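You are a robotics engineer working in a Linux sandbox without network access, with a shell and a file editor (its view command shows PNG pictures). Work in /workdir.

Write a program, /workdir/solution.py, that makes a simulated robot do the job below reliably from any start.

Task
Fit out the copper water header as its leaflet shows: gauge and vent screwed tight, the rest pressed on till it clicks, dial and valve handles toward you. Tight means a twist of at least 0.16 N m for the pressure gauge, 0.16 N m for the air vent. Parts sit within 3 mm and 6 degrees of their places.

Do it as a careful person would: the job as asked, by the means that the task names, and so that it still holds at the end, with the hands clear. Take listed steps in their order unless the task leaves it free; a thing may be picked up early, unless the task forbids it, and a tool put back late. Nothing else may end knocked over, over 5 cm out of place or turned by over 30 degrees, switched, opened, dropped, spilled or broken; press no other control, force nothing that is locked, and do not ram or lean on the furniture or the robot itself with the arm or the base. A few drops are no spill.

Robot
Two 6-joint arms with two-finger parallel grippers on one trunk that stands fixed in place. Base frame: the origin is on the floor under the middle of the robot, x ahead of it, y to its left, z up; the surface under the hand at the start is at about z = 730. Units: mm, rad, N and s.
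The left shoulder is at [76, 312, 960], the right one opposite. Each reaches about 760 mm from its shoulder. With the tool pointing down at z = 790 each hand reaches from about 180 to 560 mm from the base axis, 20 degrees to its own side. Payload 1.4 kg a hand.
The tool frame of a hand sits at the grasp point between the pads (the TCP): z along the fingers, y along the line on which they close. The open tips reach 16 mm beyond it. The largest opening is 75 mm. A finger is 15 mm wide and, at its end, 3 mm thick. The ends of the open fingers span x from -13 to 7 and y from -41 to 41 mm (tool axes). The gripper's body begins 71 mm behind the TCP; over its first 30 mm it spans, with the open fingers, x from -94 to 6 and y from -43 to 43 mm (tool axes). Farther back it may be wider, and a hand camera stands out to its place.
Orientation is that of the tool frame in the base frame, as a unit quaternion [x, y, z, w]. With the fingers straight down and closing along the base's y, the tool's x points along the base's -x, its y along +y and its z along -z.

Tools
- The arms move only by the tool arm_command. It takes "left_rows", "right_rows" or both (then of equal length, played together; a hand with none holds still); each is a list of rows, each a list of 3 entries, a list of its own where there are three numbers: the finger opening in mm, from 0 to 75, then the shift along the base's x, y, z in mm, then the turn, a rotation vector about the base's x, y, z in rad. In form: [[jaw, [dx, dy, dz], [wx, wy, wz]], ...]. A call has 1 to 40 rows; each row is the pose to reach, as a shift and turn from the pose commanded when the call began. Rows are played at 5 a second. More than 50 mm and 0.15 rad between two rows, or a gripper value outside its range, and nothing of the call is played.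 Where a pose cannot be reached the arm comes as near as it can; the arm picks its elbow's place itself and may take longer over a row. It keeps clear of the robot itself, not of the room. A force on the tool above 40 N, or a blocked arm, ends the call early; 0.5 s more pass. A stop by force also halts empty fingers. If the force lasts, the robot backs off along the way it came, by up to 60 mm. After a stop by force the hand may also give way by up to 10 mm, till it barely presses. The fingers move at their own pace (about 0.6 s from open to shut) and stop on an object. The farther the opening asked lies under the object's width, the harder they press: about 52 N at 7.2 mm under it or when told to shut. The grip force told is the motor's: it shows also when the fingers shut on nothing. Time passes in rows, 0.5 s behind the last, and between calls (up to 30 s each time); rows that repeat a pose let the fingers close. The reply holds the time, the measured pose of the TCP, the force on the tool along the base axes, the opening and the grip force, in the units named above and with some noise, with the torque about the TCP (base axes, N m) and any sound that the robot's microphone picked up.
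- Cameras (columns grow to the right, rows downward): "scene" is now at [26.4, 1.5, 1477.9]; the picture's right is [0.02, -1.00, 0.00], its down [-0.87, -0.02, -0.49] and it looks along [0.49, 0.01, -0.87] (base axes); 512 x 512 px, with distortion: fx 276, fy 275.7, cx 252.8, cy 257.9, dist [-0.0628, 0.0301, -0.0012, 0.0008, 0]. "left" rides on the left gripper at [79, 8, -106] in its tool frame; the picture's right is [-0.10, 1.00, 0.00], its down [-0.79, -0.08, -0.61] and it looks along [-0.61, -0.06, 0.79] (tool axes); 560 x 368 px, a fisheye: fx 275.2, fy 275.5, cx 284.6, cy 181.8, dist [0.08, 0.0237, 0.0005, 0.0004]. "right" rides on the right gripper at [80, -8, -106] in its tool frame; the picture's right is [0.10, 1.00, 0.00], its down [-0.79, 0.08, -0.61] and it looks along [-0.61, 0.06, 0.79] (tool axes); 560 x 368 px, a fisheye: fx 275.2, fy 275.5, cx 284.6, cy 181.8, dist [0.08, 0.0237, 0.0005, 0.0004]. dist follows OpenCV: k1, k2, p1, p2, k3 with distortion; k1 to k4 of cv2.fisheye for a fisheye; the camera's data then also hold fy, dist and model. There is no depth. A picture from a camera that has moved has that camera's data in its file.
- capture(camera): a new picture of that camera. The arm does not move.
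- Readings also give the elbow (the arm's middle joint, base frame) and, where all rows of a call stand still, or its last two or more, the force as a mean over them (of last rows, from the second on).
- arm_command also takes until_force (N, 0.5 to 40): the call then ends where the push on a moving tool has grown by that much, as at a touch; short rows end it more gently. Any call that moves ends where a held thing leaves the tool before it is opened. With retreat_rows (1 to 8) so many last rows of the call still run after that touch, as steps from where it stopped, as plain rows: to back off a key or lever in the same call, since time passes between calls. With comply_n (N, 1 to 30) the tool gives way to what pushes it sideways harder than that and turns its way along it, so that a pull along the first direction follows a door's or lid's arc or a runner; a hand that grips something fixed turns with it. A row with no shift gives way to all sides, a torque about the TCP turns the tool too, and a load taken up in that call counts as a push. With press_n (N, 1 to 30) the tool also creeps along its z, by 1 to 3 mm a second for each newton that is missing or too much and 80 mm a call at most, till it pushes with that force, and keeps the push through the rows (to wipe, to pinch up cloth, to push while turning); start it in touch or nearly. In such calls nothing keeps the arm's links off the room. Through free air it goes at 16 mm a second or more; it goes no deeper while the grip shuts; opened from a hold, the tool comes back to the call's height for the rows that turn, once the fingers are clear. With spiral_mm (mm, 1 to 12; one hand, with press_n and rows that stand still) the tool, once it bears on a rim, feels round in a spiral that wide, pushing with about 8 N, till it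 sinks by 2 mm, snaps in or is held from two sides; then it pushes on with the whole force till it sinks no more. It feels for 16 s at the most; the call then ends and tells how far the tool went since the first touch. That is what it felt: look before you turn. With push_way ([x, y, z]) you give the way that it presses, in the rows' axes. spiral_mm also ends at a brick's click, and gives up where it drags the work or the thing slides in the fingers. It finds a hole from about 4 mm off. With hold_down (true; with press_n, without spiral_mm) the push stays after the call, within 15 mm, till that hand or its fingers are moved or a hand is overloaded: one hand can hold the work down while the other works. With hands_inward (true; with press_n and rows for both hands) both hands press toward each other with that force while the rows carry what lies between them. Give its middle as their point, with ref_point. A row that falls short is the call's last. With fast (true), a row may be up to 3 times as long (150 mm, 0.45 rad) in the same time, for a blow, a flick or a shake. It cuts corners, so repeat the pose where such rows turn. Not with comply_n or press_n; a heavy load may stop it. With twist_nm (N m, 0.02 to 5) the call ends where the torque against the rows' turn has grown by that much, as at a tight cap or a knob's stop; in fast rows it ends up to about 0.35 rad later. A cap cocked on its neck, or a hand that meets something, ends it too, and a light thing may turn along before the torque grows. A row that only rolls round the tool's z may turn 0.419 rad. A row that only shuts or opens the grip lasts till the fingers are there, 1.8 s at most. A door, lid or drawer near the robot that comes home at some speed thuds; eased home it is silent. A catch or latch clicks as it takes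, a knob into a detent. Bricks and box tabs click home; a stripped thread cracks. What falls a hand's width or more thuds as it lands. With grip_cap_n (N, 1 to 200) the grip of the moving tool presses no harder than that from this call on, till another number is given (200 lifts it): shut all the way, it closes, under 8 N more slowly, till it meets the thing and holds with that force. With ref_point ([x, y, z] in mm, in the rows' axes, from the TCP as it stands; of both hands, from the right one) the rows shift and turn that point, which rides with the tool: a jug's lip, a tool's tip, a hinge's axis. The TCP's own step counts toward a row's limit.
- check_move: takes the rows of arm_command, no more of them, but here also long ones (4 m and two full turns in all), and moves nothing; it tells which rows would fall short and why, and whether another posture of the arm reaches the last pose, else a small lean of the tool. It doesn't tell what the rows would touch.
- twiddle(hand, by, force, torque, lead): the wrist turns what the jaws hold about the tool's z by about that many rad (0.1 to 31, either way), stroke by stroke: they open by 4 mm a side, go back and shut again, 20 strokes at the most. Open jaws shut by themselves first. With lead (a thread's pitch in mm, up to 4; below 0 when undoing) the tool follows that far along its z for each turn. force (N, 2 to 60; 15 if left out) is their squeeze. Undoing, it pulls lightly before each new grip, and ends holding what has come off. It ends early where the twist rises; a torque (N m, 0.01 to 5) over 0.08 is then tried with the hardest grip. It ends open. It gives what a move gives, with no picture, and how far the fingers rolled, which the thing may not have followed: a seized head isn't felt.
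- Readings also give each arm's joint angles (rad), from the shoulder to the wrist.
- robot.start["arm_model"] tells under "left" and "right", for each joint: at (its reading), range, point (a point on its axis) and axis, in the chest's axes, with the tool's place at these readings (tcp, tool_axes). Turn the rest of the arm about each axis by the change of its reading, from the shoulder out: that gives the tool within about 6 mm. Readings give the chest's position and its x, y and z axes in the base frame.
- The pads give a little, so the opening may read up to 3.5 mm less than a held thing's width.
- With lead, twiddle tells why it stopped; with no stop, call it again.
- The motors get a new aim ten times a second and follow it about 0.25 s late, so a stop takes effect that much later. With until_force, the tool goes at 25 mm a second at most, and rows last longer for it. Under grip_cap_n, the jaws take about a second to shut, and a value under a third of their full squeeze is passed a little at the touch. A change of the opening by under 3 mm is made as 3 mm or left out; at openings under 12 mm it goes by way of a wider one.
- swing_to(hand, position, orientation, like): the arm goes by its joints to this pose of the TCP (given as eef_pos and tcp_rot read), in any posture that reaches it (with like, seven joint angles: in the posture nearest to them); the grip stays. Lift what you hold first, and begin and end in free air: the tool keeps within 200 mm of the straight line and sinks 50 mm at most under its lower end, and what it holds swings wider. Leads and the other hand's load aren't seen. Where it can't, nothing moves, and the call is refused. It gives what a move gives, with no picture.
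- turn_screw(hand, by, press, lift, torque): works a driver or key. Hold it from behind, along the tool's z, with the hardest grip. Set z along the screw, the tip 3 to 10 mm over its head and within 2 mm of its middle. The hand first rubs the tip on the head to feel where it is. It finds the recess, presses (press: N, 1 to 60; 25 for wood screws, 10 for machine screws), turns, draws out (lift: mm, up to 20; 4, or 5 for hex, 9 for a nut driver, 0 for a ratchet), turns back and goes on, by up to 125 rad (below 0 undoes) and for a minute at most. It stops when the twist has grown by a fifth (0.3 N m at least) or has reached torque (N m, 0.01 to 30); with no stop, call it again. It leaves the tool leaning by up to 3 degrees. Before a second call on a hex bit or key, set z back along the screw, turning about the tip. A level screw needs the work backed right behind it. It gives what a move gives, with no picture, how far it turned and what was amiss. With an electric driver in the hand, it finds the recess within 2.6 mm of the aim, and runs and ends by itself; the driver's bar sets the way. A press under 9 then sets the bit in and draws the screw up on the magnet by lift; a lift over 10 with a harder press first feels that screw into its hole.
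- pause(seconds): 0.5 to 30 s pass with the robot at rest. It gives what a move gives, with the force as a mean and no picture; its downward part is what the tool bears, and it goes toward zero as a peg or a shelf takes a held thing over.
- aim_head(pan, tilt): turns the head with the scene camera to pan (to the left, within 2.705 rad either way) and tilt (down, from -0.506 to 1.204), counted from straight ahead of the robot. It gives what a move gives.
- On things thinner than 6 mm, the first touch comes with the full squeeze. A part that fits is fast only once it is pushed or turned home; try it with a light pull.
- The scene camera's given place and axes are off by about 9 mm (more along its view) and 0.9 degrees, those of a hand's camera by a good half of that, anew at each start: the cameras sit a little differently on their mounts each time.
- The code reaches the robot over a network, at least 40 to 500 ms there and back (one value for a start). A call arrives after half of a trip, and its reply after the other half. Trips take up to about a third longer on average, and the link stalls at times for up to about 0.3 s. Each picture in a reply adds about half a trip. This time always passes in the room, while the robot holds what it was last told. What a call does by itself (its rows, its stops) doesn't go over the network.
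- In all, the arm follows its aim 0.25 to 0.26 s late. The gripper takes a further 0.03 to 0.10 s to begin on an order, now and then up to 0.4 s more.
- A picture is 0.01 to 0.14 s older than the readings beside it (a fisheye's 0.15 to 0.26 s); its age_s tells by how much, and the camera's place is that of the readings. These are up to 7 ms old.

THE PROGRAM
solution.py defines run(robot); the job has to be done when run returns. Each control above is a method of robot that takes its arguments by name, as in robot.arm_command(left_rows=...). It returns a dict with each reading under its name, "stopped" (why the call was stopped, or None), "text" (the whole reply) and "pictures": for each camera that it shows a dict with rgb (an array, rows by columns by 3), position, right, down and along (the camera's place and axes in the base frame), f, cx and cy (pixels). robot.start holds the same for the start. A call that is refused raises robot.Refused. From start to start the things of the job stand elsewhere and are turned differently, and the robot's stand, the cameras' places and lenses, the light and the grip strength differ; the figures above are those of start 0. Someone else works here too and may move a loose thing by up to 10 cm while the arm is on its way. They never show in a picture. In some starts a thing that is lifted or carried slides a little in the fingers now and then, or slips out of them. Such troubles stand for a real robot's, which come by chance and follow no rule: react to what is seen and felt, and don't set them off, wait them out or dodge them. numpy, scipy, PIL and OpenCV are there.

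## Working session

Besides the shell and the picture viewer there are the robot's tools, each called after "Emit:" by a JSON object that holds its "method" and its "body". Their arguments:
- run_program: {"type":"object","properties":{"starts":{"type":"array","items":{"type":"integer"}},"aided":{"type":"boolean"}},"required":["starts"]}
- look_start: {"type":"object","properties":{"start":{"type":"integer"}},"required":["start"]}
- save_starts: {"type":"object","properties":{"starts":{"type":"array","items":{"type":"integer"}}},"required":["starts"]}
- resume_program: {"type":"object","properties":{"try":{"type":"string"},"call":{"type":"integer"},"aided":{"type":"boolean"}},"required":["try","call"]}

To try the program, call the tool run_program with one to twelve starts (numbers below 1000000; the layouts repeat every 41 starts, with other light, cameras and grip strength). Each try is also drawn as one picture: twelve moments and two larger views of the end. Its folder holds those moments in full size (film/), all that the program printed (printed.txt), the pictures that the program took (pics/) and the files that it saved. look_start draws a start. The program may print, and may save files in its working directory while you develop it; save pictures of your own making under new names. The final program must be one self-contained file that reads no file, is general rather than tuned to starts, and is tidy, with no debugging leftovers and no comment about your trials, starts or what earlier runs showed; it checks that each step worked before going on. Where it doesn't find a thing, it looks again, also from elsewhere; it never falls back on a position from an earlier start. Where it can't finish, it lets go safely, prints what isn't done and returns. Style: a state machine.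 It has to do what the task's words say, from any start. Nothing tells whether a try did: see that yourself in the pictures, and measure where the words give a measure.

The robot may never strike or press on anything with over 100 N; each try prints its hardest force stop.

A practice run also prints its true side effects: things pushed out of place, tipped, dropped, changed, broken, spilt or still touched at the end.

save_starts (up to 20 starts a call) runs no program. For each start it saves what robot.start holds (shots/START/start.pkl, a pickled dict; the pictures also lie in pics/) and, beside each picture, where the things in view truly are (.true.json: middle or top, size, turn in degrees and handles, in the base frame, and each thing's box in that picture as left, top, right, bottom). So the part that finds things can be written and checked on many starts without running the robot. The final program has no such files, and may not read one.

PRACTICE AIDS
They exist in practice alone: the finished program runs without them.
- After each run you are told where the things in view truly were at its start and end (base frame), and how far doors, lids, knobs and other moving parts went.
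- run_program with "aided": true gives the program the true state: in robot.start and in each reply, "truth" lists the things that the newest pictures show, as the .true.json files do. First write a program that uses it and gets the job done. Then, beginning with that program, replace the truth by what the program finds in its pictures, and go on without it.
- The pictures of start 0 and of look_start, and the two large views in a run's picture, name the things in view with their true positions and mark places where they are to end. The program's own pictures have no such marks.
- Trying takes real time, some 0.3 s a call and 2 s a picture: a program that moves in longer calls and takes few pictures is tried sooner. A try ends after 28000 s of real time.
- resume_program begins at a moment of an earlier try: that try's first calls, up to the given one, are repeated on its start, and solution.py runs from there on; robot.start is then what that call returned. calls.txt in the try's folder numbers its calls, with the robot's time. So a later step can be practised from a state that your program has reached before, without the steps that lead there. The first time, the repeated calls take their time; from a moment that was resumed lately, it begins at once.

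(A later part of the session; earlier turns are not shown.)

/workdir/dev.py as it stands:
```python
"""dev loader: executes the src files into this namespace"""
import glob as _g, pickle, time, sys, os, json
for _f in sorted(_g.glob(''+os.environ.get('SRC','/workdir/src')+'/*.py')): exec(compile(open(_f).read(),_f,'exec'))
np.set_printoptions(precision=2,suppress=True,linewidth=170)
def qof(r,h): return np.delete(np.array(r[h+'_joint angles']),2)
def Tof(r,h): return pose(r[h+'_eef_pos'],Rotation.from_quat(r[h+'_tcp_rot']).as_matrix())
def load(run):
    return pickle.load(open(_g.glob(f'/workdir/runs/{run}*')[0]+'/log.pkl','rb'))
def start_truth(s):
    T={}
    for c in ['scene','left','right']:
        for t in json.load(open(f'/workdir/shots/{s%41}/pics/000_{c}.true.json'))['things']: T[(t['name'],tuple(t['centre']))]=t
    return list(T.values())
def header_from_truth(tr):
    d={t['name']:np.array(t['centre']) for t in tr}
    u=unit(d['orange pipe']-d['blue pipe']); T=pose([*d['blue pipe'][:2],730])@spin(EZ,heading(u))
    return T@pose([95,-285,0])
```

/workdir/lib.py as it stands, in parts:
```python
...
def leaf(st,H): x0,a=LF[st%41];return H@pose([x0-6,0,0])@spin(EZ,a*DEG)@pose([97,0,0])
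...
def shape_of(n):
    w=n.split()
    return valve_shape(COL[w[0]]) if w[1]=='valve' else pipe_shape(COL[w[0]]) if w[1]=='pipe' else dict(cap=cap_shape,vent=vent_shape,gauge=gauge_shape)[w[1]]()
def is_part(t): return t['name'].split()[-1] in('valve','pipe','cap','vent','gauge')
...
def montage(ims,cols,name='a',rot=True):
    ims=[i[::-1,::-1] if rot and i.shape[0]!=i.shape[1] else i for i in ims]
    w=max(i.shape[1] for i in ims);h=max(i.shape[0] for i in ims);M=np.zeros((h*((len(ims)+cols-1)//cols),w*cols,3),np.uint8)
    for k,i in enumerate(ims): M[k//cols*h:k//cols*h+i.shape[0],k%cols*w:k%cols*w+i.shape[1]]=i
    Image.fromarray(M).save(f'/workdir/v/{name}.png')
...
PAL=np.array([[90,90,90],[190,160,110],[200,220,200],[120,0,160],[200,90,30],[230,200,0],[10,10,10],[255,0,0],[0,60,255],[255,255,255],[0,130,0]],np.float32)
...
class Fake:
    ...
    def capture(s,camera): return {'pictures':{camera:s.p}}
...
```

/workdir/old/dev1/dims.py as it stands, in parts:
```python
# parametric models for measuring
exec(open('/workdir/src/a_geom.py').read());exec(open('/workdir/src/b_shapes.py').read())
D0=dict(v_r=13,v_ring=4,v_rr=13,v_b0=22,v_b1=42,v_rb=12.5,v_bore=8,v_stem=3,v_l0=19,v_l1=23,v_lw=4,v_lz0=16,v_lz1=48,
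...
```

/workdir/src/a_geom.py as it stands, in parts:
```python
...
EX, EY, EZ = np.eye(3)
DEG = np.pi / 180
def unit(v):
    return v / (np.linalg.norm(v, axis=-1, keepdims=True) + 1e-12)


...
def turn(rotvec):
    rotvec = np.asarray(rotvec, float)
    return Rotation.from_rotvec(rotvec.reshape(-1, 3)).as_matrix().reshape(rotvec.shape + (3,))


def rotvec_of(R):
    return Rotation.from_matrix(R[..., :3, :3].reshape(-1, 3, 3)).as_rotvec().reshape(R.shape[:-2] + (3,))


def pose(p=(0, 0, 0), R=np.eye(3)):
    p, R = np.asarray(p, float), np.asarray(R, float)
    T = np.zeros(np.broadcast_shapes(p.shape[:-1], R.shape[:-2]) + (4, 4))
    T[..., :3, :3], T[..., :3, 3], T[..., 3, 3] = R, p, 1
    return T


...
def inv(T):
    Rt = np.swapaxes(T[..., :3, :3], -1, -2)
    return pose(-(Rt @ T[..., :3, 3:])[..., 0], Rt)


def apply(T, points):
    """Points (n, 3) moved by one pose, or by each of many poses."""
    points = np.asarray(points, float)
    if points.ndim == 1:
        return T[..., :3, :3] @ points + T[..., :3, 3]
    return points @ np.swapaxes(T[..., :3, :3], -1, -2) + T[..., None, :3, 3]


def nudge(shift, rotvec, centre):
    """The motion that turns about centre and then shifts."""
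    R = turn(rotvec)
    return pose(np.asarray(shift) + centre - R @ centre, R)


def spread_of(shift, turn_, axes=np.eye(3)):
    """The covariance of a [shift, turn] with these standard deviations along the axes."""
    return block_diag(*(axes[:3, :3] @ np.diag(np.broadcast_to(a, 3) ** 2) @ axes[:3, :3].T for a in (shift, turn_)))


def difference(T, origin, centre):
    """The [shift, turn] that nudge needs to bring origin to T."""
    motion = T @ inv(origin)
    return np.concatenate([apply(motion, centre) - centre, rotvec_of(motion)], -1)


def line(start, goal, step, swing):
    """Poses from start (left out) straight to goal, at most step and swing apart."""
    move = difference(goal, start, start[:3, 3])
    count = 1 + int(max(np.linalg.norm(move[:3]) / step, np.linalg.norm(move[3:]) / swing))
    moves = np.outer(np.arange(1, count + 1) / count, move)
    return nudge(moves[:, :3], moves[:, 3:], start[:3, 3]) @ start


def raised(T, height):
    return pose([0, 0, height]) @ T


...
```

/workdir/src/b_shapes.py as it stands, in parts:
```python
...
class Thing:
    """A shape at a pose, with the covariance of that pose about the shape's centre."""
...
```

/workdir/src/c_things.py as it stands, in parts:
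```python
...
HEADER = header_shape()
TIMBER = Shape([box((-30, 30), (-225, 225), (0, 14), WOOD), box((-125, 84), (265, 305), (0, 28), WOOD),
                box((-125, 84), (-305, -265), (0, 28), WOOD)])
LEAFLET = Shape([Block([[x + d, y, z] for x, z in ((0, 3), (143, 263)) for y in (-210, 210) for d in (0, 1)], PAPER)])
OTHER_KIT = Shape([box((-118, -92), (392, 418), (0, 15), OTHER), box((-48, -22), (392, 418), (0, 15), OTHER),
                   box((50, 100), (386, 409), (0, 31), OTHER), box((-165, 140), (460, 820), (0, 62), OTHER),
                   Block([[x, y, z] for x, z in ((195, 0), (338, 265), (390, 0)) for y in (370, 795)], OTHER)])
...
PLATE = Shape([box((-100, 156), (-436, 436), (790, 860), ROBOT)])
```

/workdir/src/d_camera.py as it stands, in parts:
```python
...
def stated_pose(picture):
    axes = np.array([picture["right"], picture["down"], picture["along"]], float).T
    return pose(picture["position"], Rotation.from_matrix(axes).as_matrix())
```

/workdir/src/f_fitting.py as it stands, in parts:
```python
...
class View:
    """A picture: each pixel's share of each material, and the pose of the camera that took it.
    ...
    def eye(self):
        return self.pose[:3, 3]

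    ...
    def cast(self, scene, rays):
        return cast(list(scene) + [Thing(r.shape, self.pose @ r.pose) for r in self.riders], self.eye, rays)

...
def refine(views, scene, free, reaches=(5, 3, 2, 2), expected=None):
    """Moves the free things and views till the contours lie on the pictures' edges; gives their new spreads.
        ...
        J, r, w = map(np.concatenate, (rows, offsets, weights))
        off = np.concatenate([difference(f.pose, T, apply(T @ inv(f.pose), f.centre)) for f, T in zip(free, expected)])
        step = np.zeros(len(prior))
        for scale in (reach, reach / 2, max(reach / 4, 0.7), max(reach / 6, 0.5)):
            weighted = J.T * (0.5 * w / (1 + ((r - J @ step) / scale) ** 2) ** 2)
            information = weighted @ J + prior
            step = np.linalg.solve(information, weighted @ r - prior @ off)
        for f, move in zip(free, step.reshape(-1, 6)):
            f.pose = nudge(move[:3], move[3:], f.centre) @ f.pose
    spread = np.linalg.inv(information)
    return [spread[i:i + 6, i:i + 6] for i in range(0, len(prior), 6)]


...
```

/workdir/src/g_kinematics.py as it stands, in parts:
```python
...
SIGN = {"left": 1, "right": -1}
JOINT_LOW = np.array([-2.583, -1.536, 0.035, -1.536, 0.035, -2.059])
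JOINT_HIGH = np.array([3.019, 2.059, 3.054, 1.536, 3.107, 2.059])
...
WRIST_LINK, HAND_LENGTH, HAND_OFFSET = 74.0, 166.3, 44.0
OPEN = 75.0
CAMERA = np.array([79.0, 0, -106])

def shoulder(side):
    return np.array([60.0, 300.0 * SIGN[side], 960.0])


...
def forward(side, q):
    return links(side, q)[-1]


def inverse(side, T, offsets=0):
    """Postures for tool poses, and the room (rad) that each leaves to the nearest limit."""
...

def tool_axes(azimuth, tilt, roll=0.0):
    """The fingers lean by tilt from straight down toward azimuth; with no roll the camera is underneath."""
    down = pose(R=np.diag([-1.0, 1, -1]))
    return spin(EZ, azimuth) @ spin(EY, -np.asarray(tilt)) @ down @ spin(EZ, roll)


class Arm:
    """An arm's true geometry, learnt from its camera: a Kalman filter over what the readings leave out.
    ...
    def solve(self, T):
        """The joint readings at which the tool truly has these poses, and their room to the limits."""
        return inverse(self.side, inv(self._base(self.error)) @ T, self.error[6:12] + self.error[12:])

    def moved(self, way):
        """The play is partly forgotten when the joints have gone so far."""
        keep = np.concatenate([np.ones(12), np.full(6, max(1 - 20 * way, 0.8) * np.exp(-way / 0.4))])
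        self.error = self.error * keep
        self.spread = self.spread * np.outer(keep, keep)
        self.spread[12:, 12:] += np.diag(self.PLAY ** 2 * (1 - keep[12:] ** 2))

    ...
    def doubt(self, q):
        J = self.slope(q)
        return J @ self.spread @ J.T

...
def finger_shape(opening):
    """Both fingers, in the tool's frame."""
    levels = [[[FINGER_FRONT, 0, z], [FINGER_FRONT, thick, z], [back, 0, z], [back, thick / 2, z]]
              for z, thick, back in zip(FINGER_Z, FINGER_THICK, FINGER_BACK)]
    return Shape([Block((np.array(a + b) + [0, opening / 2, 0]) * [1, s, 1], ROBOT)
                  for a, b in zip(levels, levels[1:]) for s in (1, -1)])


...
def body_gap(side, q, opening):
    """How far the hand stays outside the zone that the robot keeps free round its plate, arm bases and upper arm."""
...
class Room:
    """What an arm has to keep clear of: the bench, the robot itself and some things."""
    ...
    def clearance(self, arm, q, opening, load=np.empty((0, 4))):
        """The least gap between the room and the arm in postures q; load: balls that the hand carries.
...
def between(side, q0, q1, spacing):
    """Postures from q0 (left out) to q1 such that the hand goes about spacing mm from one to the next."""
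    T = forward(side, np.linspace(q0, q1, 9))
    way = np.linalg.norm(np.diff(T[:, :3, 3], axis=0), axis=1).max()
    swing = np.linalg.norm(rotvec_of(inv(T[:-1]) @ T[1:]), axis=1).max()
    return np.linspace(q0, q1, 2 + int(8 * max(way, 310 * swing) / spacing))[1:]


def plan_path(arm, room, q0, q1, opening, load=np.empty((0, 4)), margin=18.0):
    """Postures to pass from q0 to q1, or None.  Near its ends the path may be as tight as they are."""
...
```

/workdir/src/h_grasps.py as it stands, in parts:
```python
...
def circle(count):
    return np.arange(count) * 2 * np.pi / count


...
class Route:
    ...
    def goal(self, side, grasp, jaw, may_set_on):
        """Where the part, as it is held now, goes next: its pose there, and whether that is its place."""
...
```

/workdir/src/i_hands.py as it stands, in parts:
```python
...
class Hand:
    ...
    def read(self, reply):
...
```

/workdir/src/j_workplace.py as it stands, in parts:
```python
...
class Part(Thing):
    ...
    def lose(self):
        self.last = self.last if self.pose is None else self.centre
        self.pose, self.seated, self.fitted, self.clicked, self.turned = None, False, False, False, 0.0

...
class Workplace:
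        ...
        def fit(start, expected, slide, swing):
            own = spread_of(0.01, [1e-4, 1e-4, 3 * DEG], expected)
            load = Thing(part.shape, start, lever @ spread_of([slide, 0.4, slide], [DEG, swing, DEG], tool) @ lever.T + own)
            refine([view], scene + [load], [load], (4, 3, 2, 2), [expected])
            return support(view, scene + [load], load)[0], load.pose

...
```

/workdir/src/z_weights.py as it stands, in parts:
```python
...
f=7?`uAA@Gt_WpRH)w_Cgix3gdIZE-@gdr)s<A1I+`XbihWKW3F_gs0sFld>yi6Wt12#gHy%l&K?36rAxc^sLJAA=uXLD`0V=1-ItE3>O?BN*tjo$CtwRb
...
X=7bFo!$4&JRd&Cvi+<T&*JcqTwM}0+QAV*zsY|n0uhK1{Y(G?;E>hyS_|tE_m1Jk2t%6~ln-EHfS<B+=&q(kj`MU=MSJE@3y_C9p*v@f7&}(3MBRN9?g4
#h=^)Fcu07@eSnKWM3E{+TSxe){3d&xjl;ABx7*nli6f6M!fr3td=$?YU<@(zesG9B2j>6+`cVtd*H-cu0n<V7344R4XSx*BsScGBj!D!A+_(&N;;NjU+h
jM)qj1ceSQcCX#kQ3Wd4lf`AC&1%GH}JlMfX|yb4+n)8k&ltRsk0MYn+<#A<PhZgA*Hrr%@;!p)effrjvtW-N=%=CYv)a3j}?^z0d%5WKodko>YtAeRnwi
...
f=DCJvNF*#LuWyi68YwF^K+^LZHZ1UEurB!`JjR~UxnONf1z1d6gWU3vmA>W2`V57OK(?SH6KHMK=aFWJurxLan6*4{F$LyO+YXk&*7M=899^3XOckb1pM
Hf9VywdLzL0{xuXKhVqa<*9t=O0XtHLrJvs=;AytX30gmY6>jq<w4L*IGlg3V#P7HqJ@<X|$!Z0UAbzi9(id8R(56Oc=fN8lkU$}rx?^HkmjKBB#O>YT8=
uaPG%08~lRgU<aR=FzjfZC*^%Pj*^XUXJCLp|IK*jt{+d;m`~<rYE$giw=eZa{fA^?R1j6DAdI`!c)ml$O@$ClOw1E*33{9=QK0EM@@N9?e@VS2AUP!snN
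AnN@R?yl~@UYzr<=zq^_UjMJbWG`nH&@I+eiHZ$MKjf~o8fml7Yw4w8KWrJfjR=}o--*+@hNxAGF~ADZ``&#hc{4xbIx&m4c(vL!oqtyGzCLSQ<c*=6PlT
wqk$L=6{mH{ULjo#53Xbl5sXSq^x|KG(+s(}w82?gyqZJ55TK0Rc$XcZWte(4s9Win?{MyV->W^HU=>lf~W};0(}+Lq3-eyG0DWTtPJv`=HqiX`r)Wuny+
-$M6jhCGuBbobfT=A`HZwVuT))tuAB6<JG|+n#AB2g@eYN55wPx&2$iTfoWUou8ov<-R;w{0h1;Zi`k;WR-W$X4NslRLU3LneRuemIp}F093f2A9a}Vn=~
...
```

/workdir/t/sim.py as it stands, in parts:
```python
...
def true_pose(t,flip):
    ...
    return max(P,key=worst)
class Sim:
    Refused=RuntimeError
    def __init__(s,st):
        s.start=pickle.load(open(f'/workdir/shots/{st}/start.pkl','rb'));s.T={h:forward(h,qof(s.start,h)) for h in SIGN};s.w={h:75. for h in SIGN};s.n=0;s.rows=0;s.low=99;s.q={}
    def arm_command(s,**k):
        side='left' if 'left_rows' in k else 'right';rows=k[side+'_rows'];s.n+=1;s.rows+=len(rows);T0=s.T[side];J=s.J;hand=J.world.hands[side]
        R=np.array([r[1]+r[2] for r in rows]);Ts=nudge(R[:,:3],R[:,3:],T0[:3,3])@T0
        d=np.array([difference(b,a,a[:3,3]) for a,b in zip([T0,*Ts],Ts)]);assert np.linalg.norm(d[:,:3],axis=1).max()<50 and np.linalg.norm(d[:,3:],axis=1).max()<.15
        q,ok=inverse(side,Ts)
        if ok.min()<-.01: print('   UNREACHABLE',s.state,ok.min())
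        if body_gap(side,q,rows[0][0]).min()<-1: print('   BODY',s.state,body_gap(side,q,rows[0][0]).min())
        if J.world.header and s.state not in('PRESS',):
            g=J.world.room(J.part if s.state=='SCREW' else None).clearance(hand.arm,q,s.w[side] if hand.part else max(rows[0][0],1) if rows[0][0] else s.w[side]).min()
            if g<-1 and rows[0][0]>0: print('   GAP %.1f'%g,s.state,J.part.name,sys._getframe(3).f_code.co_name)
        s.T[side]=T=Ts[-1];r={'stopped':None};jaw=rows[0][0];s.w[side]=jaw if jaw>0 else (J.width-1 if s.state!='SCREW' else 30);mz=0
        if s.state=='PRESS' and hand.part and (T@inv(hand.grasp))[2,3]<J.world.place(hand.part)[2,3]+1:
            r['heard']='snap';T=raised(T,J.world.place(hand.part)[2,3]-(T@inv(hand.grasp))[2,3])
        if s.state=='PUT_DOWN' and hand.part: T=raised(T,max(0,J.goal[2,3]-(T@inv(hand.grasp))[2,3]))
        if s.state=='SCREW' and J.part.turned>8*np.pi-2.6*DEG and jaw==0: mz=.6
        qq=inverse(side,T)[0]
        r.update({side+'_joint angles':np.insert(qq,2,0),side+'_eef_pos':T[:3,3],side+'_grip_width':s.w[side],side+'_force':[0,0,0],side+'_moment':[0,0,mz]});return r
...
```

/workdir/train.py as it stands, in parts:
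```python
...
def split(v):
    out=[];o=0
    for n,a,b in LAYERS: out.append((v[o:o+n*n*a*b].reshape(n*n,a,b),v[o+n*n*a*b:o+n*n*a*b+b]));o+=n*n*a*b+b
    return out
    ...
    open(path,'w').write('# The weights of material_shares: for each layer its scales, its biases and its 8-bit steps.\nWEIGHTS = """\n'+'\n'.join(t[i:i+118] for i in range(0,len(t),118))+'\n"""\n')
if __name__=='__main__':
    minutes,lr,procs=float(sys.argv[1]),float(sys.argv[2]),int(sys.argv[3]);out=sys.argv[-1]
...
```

```bash
cd /workdir; cat > t/top.py <<'E'
"""top.py starts... : top-down map"""
from lib import *
exec(open('t/sim.py').read().split('class Sim')[0].split('VERB')[1].split('\n',1)[1])
def topmap(scene,s=1.0):
    xs,ys=np.arange(850,0,-1/s),np.arange(520,-520,-1/s);X,Y=np.meshgrid(xs,ys,indexing='ij');eye=np.array([400,0,1e5])
    d,m,i=cast(scene,eye,unit(np.stack([X,Y,0*X+740],-1).reshape(-1,3)-eye));im=np.where(m[:,None]>=0,PAL[m],[225,225,215]).reshape(X.shape+(3,)).astype(np.uint8)
    px=lambda p:(int((520-p[1])*s),int((850-p[0])*s))
    for h in SIGN:
        for r in (75,500,600,700): cv2.circle(im,px(shoulder(h)),int(r*s),(120,120,255))
    return im,px
if __name__=='__main__':
  ims=[]
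  for st in map(int,sys.argv[1:]):
    tr=start_truth(st);H=header_from_truth(tr);fixed=[Thing(PLATE,np.eye(4)),Thing(HEADER,H),Thing(TIMBER,H),Thing(LEAFLET,leaf(st,H)),Thing(OTHER_KIT,H)];ROOM=Room(fixed[1:])
    im,px=topmap(fixed+[Thing(shape_of(t['name']),true_pose(t,0)) for t in tr if is_part(t)],.6)
    cv2.polylines(im,[np.array([px(apply(H,[x,y,0])) for x,y in((-222,-350),(480,-350),(480,868),(-222,868))])],True,(0,0,0));cv2.putText(im,str(st),(5,20),0,.7,(255,0,255),2);ims.append(im)
  montage(ims,3,'a',False)
E
./py t/top.py 4 18 40 23 21 3; tail -26 sim0.txt | grep -B2 "^40"
```

```text
   SEEK orange valve
Not done: orange valve, orange pipe.
40  wv:Le_ pg:R^L15 av:R_L^R22 oc:L^R22 ic:R30 wv:R^R29 bv:R_L^L29 rv:L_R^L29 wp:L37 bp:L30 rp:L30 | views 10 calls 483 pics 169 84s
```

View /workdir/v/a.png

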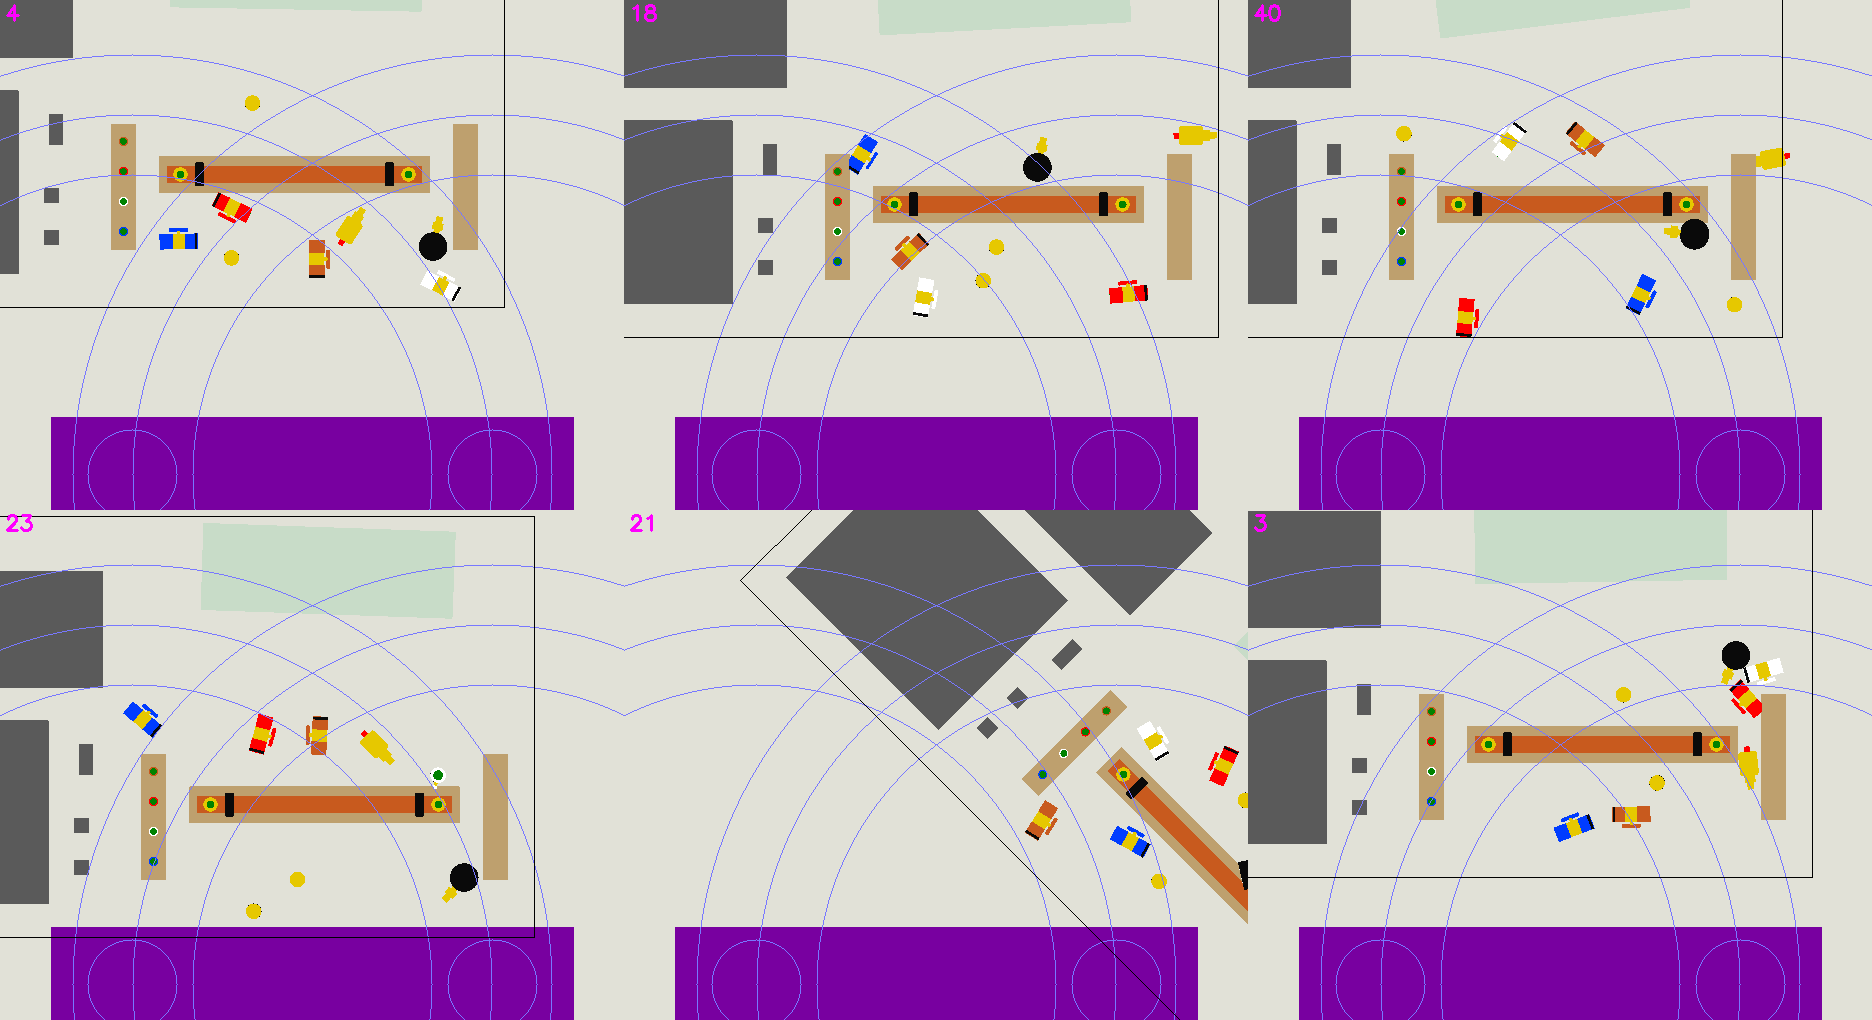

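```bash
cd /workdir; ./py - <<'E'
import re
def sub(path,a,b,n=1):
    s=open(path).read();assert s.count(a)>=1,(path,a[:60]);assert n!=1 or s.count(a)==1,(path,a[:60],s.count(a));open(path,'w').write(s.replace(a,b))
sub('src/a_geom.py','''def apply(T, points):''','''def rigid(T):
    """The pose, rid of the rounding errors that would grow from fit to fit."""
    return pose(T[:3, 3], turn(rotvec_of(T)))


def apply(T, points):''')
sub('src/f_fitting.py','f.pose = nudge(move[:3], move[3:], f.centre) @ f.pose','f.pose = rigid(nudge(move[:3], move[3:], f.centre) @ f.pose)')
sub('src/d_camera.py','''    axes = np.array([picture["right"], picture["down"], picture["along"]], float).T
    return pose(picture["position"], Rotation.from_matrix(axes).as_matrix())''','''    return rigid(pose(picture["position"], np.transpose([picture["right"], picture["down"], picture["along"]])))''')
sub('src/g_kinematics.py','''OPEN = 75.0
''','''STIFFNESS = np.array([380, 380, 250, 11, 11, 11]) * 1000.0  # N mm for each rad that a joint trails its aim
OPEN = 75.0
''')
sub('src/g_kinematics.py','''def tool_axes(azimuth''','''def lag(side, q, point, force, moment=(0, 0, 0)):
    """How far the joints are pushed off their aims by a force (N) and a moment (N m) at a point of the tool."""
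    slopes = difference(forward(side, q + 1e-5 * np.eye(6)), forward(side, q), point) / 1e-5
    return slopes @ np.concatenate([force, 1000 * np.asarray(moment)]) / STIFFNESS


def tool_axes(azimuth''')
E
cat > src/i_hands.py <<'E'
# --------------------------------------------------------------------------
# A hand: its moves, its grip and its camera.
# --------------------------------------------------------------------------

PARKED = np.array([-1.65, -0.1, 1.75, 1.3, np.pi / 2, 0.0])
NO_LOAD = np.empty((0, 4))
TOUCH, BUMP, PRESS_LIMIT = 7.0, 11.0, 35.0  # N upward on the tool
FLEX = 0.35  # mm that the reading sinks beyond the tool for each N


class Trouble(Exception):
    """A step didn't work out; the text tells how."""


class Hand:
    """Poses here are true ones, as far as the arm's geometry is known, unless they are called readings.

    The aim is the reading at which the arm would be free of strain."""

    def __init__(self, robot, side):
        self.robot, self.side, self.arm = robot, side, Arm(side)
        self.q = self.part = self.grasp = self.taken = None
        self.clicked, self.sure = False, 0.0
        self.read(robot.start)
        self.aim, self.jaw = self.reading, min(self.width, OPEN)
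        mount = inv(self.reading) @ stated_pose(robot.start["pictures"][side])
        self.fingers = Thing(finger_shape(self.width), inv(mount), spread_of(4.5, 0.4 * DEG))

    def read(self, reply):
        side, before = self.side, self.q
        axes = forward(side, np.delete(reply[side + "_joint angles"], 2))[:3, :3]
        self.reading = pose(reply[side + "_eef_pos"], axes)
        self.q = inverse(side, self.reading)[0]
        self.width = reply[side + "_grip_width"]
        self.force, self.moment = np.array(reply[side + "_force"]), np.array(reply[side + "_moment"])
        self.clicked |= any(sound in str(reply.get("heard")) for sound in ("snap", "click"))
        if before is not None:
            self.arm.moved(np.abs(self.q - before).max())

    @property
    def tool(self):
        return self.arm.tool(self.q)

    @property
    def mount(self):
        return inv(self.fingers.pose)

    @property
    def held(self):
        """The pose of the part in the fingers."""
        return self.tool @ inv(self.grasp)

    @property
    def load(self):
        return self.part.kind.load(self.grasp) if self.part else NO_LOAD

    # ---- rows

    def play(self, readings, **options):
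        """Sends the aim through these readings; tells whether it got to the last one without a stop."""
        readings = np.vstack([line(a, b, 46, 0.14) for a, b in zip([self.aim, *readings], readings)])
        while len(readings):
            moves = difference(readings[:40], self.aim, self.aim[:3, 3])
            count = max(1, int(np.cumprod(np.linalg.norm(moves[:, 3:], axis=1) < 2.6).sum()))
            rows = [[float(self.jaw), m[:3].tolist(), m[3:].tolist()] for m in moves[:count]]
            reply = self.robot.arm_command(**{self.side + "_rows": rows}, **options)
            self.read(reply)
            self.aim, readings = readings[count - 1], readings[count:]
            stopped = reply["stopped"] or any("out of reach" in key for key in reply)
            if stopped:
                strain = lag(self.side, self.q, self.reading[:3, 3], self.force, self.moment)
                self.aim = forward(self.side, self.q - strain)
            if self.part and self.jaw == 0 and self.width < 6:
                part, self.part = self.part, None
                part.pose = self.held
                part.lose()
                raise Trouble("the %s slipped out of the fingers" % part.name)
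            if stopped:
                return False
        return True

    def run(self, readings):
        if not self.play(np.array(readings)):
            raise Trouble("the %s hand was stopped" % self.side)

    def readings_for(self, poses):
        q, room = self.arm.solve(poses)
        if room.min() < -0.01:
            raise Trouble("a pose is out of the %s arm's reach" % self.side)
        return forward(self.side, q)

    def grip(self, jaw):
        self.jaw = jaw
        self.play(np.array([self.aim] * 2))

    # ---- moves through free air

    def glide(self, goal, step=12.0):
        """Goes straight to a pose, so many mm a row."""
        self.aim = self.reading
        self.run(self.readings_for(np.array([*line(self.tool, goal, step, step / 200), goal])))
        if abs(self.force[2]) > BUMP:
            raise Trouble("the %s hand met something" % self.side)

    def settle(self, goal, tolerance, step=12.0):
        """Glides on, against the joints' friction, till the readings put the tool at the goal."""
        for _ in range(5):
            self.glide(goal, step)
            miss = goal[:3, 3] - self.tool[:3, 3]
            if np.linalg.norm(miss * [1, 1, 0.7]) < tolerance:
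                break

    def travel(self, room, goal, jaw=None):
        """Goes to a posture, or a pose, by a free way, and sets the opening on it."""
        q = goal if goal.ndim == 1 else inverse(self.side, self.readings_for(goal))[0]
        jaw = self.jaw if jaw is None else jaw
        opening = self.width if self.part else max(jaw, self.jaw)
        for margin in (18, 9, 4):
            corners = plan_path(self.arm, room, self.q, q, opening, self.load, margin)
            if corners:
                break
        else:
            raise Trouble("no free way was found for the %s arm" % self.side)
        legs = [between(self.side, a, b, 22 if self.part else 36) for a, b in zip([self.q] + corners, corners)]
        self.jaw, self.aim = jaw, self.reading
        self.run(forward(self.side, np.vstack(legs + [q] * 2)))

    def way_out(self, room, start, jaw):
        """The best straight way, up to 45 mm long, on which the open fingers leave a pose or come to it."""
        back, front, steps = -start[:3, 2], start[:3, 0], np.array([7, 15, 28, 45])
        ways = unit(np.array([back + EZ, back, EZ, back + front, EZ + front / 2, EZ - front / 2]))
        q, ok = self.arm.solve(pose(ways[:, None] * steps[:, None]) @ start)
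        gaps = np.minimum.accumulate(np.where(ok > 0.01, room.clearance(self.arm, q, jaw), -99), 1)[:, 2:]
        way, length = np.unravel_index(np.argmax(np.minimum(gaps, 3) + [0, 1.5]), gaps.shape)
        return ways[way] * steps[2 + length]

    def headroom(self, room):
        """How far the hand itself can sink."""
        q, ok = self.arm.solve(pose(np.outer(-np.arange(2, 300, 2), EZ)) @ self.tool)
        return 2 * np.cumprod((ok > 0) & (room.clearance(self.arm, q, self.width) > 1)).sum()

    # ---- moves in touch with something

    def push(self, move, centre=None):
        """Moves the aim by a [shift, turn], wherever the tool has got to."""
        centre = self.aim[:3, 3] if centre is None else centre + self.reading[:3, 3] - self.tool[:3, 3]
        self.run([nudge(move[:3], move[3:], centre) @ self.aim] * 2)

    def relax(self):
        self.play(np.array([*line(self.aim, self.reading, 8, 0.05), self.reading]))

    def sink(self, depth, step=4.0, touch=np.inf):
        """Lowers the tool on its plumb line by a depth, or till it bears a force; tells whether it bears that."""
        start, count = self.tool, max(1, int(np.ceil(depth / step)))
        for _ in range(count):
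            if self.force[2] > touch or self.clicked:
                return True
            drift = difference(start, self.tool, self.tool[:3, 3])
            self.push(np.array([*np.clip(0.8 * drift[:2], -1.2, 1.2), -depth / count, *(0.5 * drift[3:])]))
        return self.force[2] > touch or self.clicked

    def dither(self, radius):
        """Rubs the tool round in a widening spiral and comes back to its middle."""
        share = np.sqrt(np.arange(1, 25) / 24)
        shifts = radius * share[:, None] * (turn(np.outer(6 * np.pi * share, EZ)) @ EX)
        self.run([*(pose(shifts) @ self.aim), self.aim])

    def bear_down(self, plumb, point, force):
        """Pushes straight down at a point with this force, while the tool keeps to a reading's plumb line.

        The wrist is far softer than the arm: a mere shift of the aim would push sideways too."""
        q = inverse(self.side, raised(plumb, self.reading[2, 3] - plumb[2, 3]))[0]
        strain = lag(self.side, q, point, force * EZ)
        aims = q - strain * np.array([[1, 1, 1, share, share, share] for share in np.linspace(1, 0, 9)])
        free = (np.minimum(aims - JOINT_LOW, JOINT_HIGH - aims).min(1) > 0.03) & (body_gap(self.side, aims, 30) > 8)
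        aim = forward(self.side, aims[free.argmax() if free.any() else -1])
        return self.play(np.array([*line(self.aim, aim, 12, 0.06), aim]))

    def press(self, point, way):
        """Pushes down at a point, harder and harder, till something clicks or the tool has gone a way."""
        plumb, point = self.reading, point + self.reading[:3, 3] - self.tool[:3, 3]
        floor = plumb[2, 3] + FLEX * self.force[2] - way
        for _ in range(18):
            if self.clicked or self.reading[2, 3] + FLEX * self.force[2] < floor:
                break
            if not self.bear_down(plumb, point, min(max(self.force[2], 4) + 5, PRESS_LIMIT)):
                break
        for force in (3, 0):
            self.bear_down(plumb, point, force)
        return self.clicked

    def stroke(self, poses, torque=None):
        """Runs through the poses of a stroke; tells whether it ended before the torque had grown by so much."""
        readings = self.readings_for(poses)[[*range(len(poses)), -1]]
        if torque:
            return self.play(readings, twist_nm=torque)
        self.run(readings)
        return True

    # ---- the camera

    def view(self):
        """A new picture at the pose that the readings give it; open fingers tell how the camera sits."""
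        view = View(self.robot.capture(camera=self.side)["pictures"][self.side], np.eye(4))
        fingers = self.fingers
        fingers.shape = finger_shape(round(self.width, 1))
        if not self.part and self.width > 55 and fingers.spread[0, 0] > 0.02:
            reaches = (24, 16, 10, 6, 3, 2, 2) if fingers.spread[0, 0] > 4 else (3, 2)
            fingers.spread = refine([view], [fingers], [fingers], reaches)[0] + spread_of(0.1, 0.03 * DEG)
        view.pose, view.spread, view.pivot = self.tool @ self.mount, self.arm.doubt(self.q), fingers.pose[:3, 3]
        view.riders = [Thing(fingers.shape, fingers.pose)]
        if self.part:
            view.riders.append(Thing(self.part.shape, fingers.pose @ inv(self.grasp)))
        return view
E
```

```text
(no output)
```

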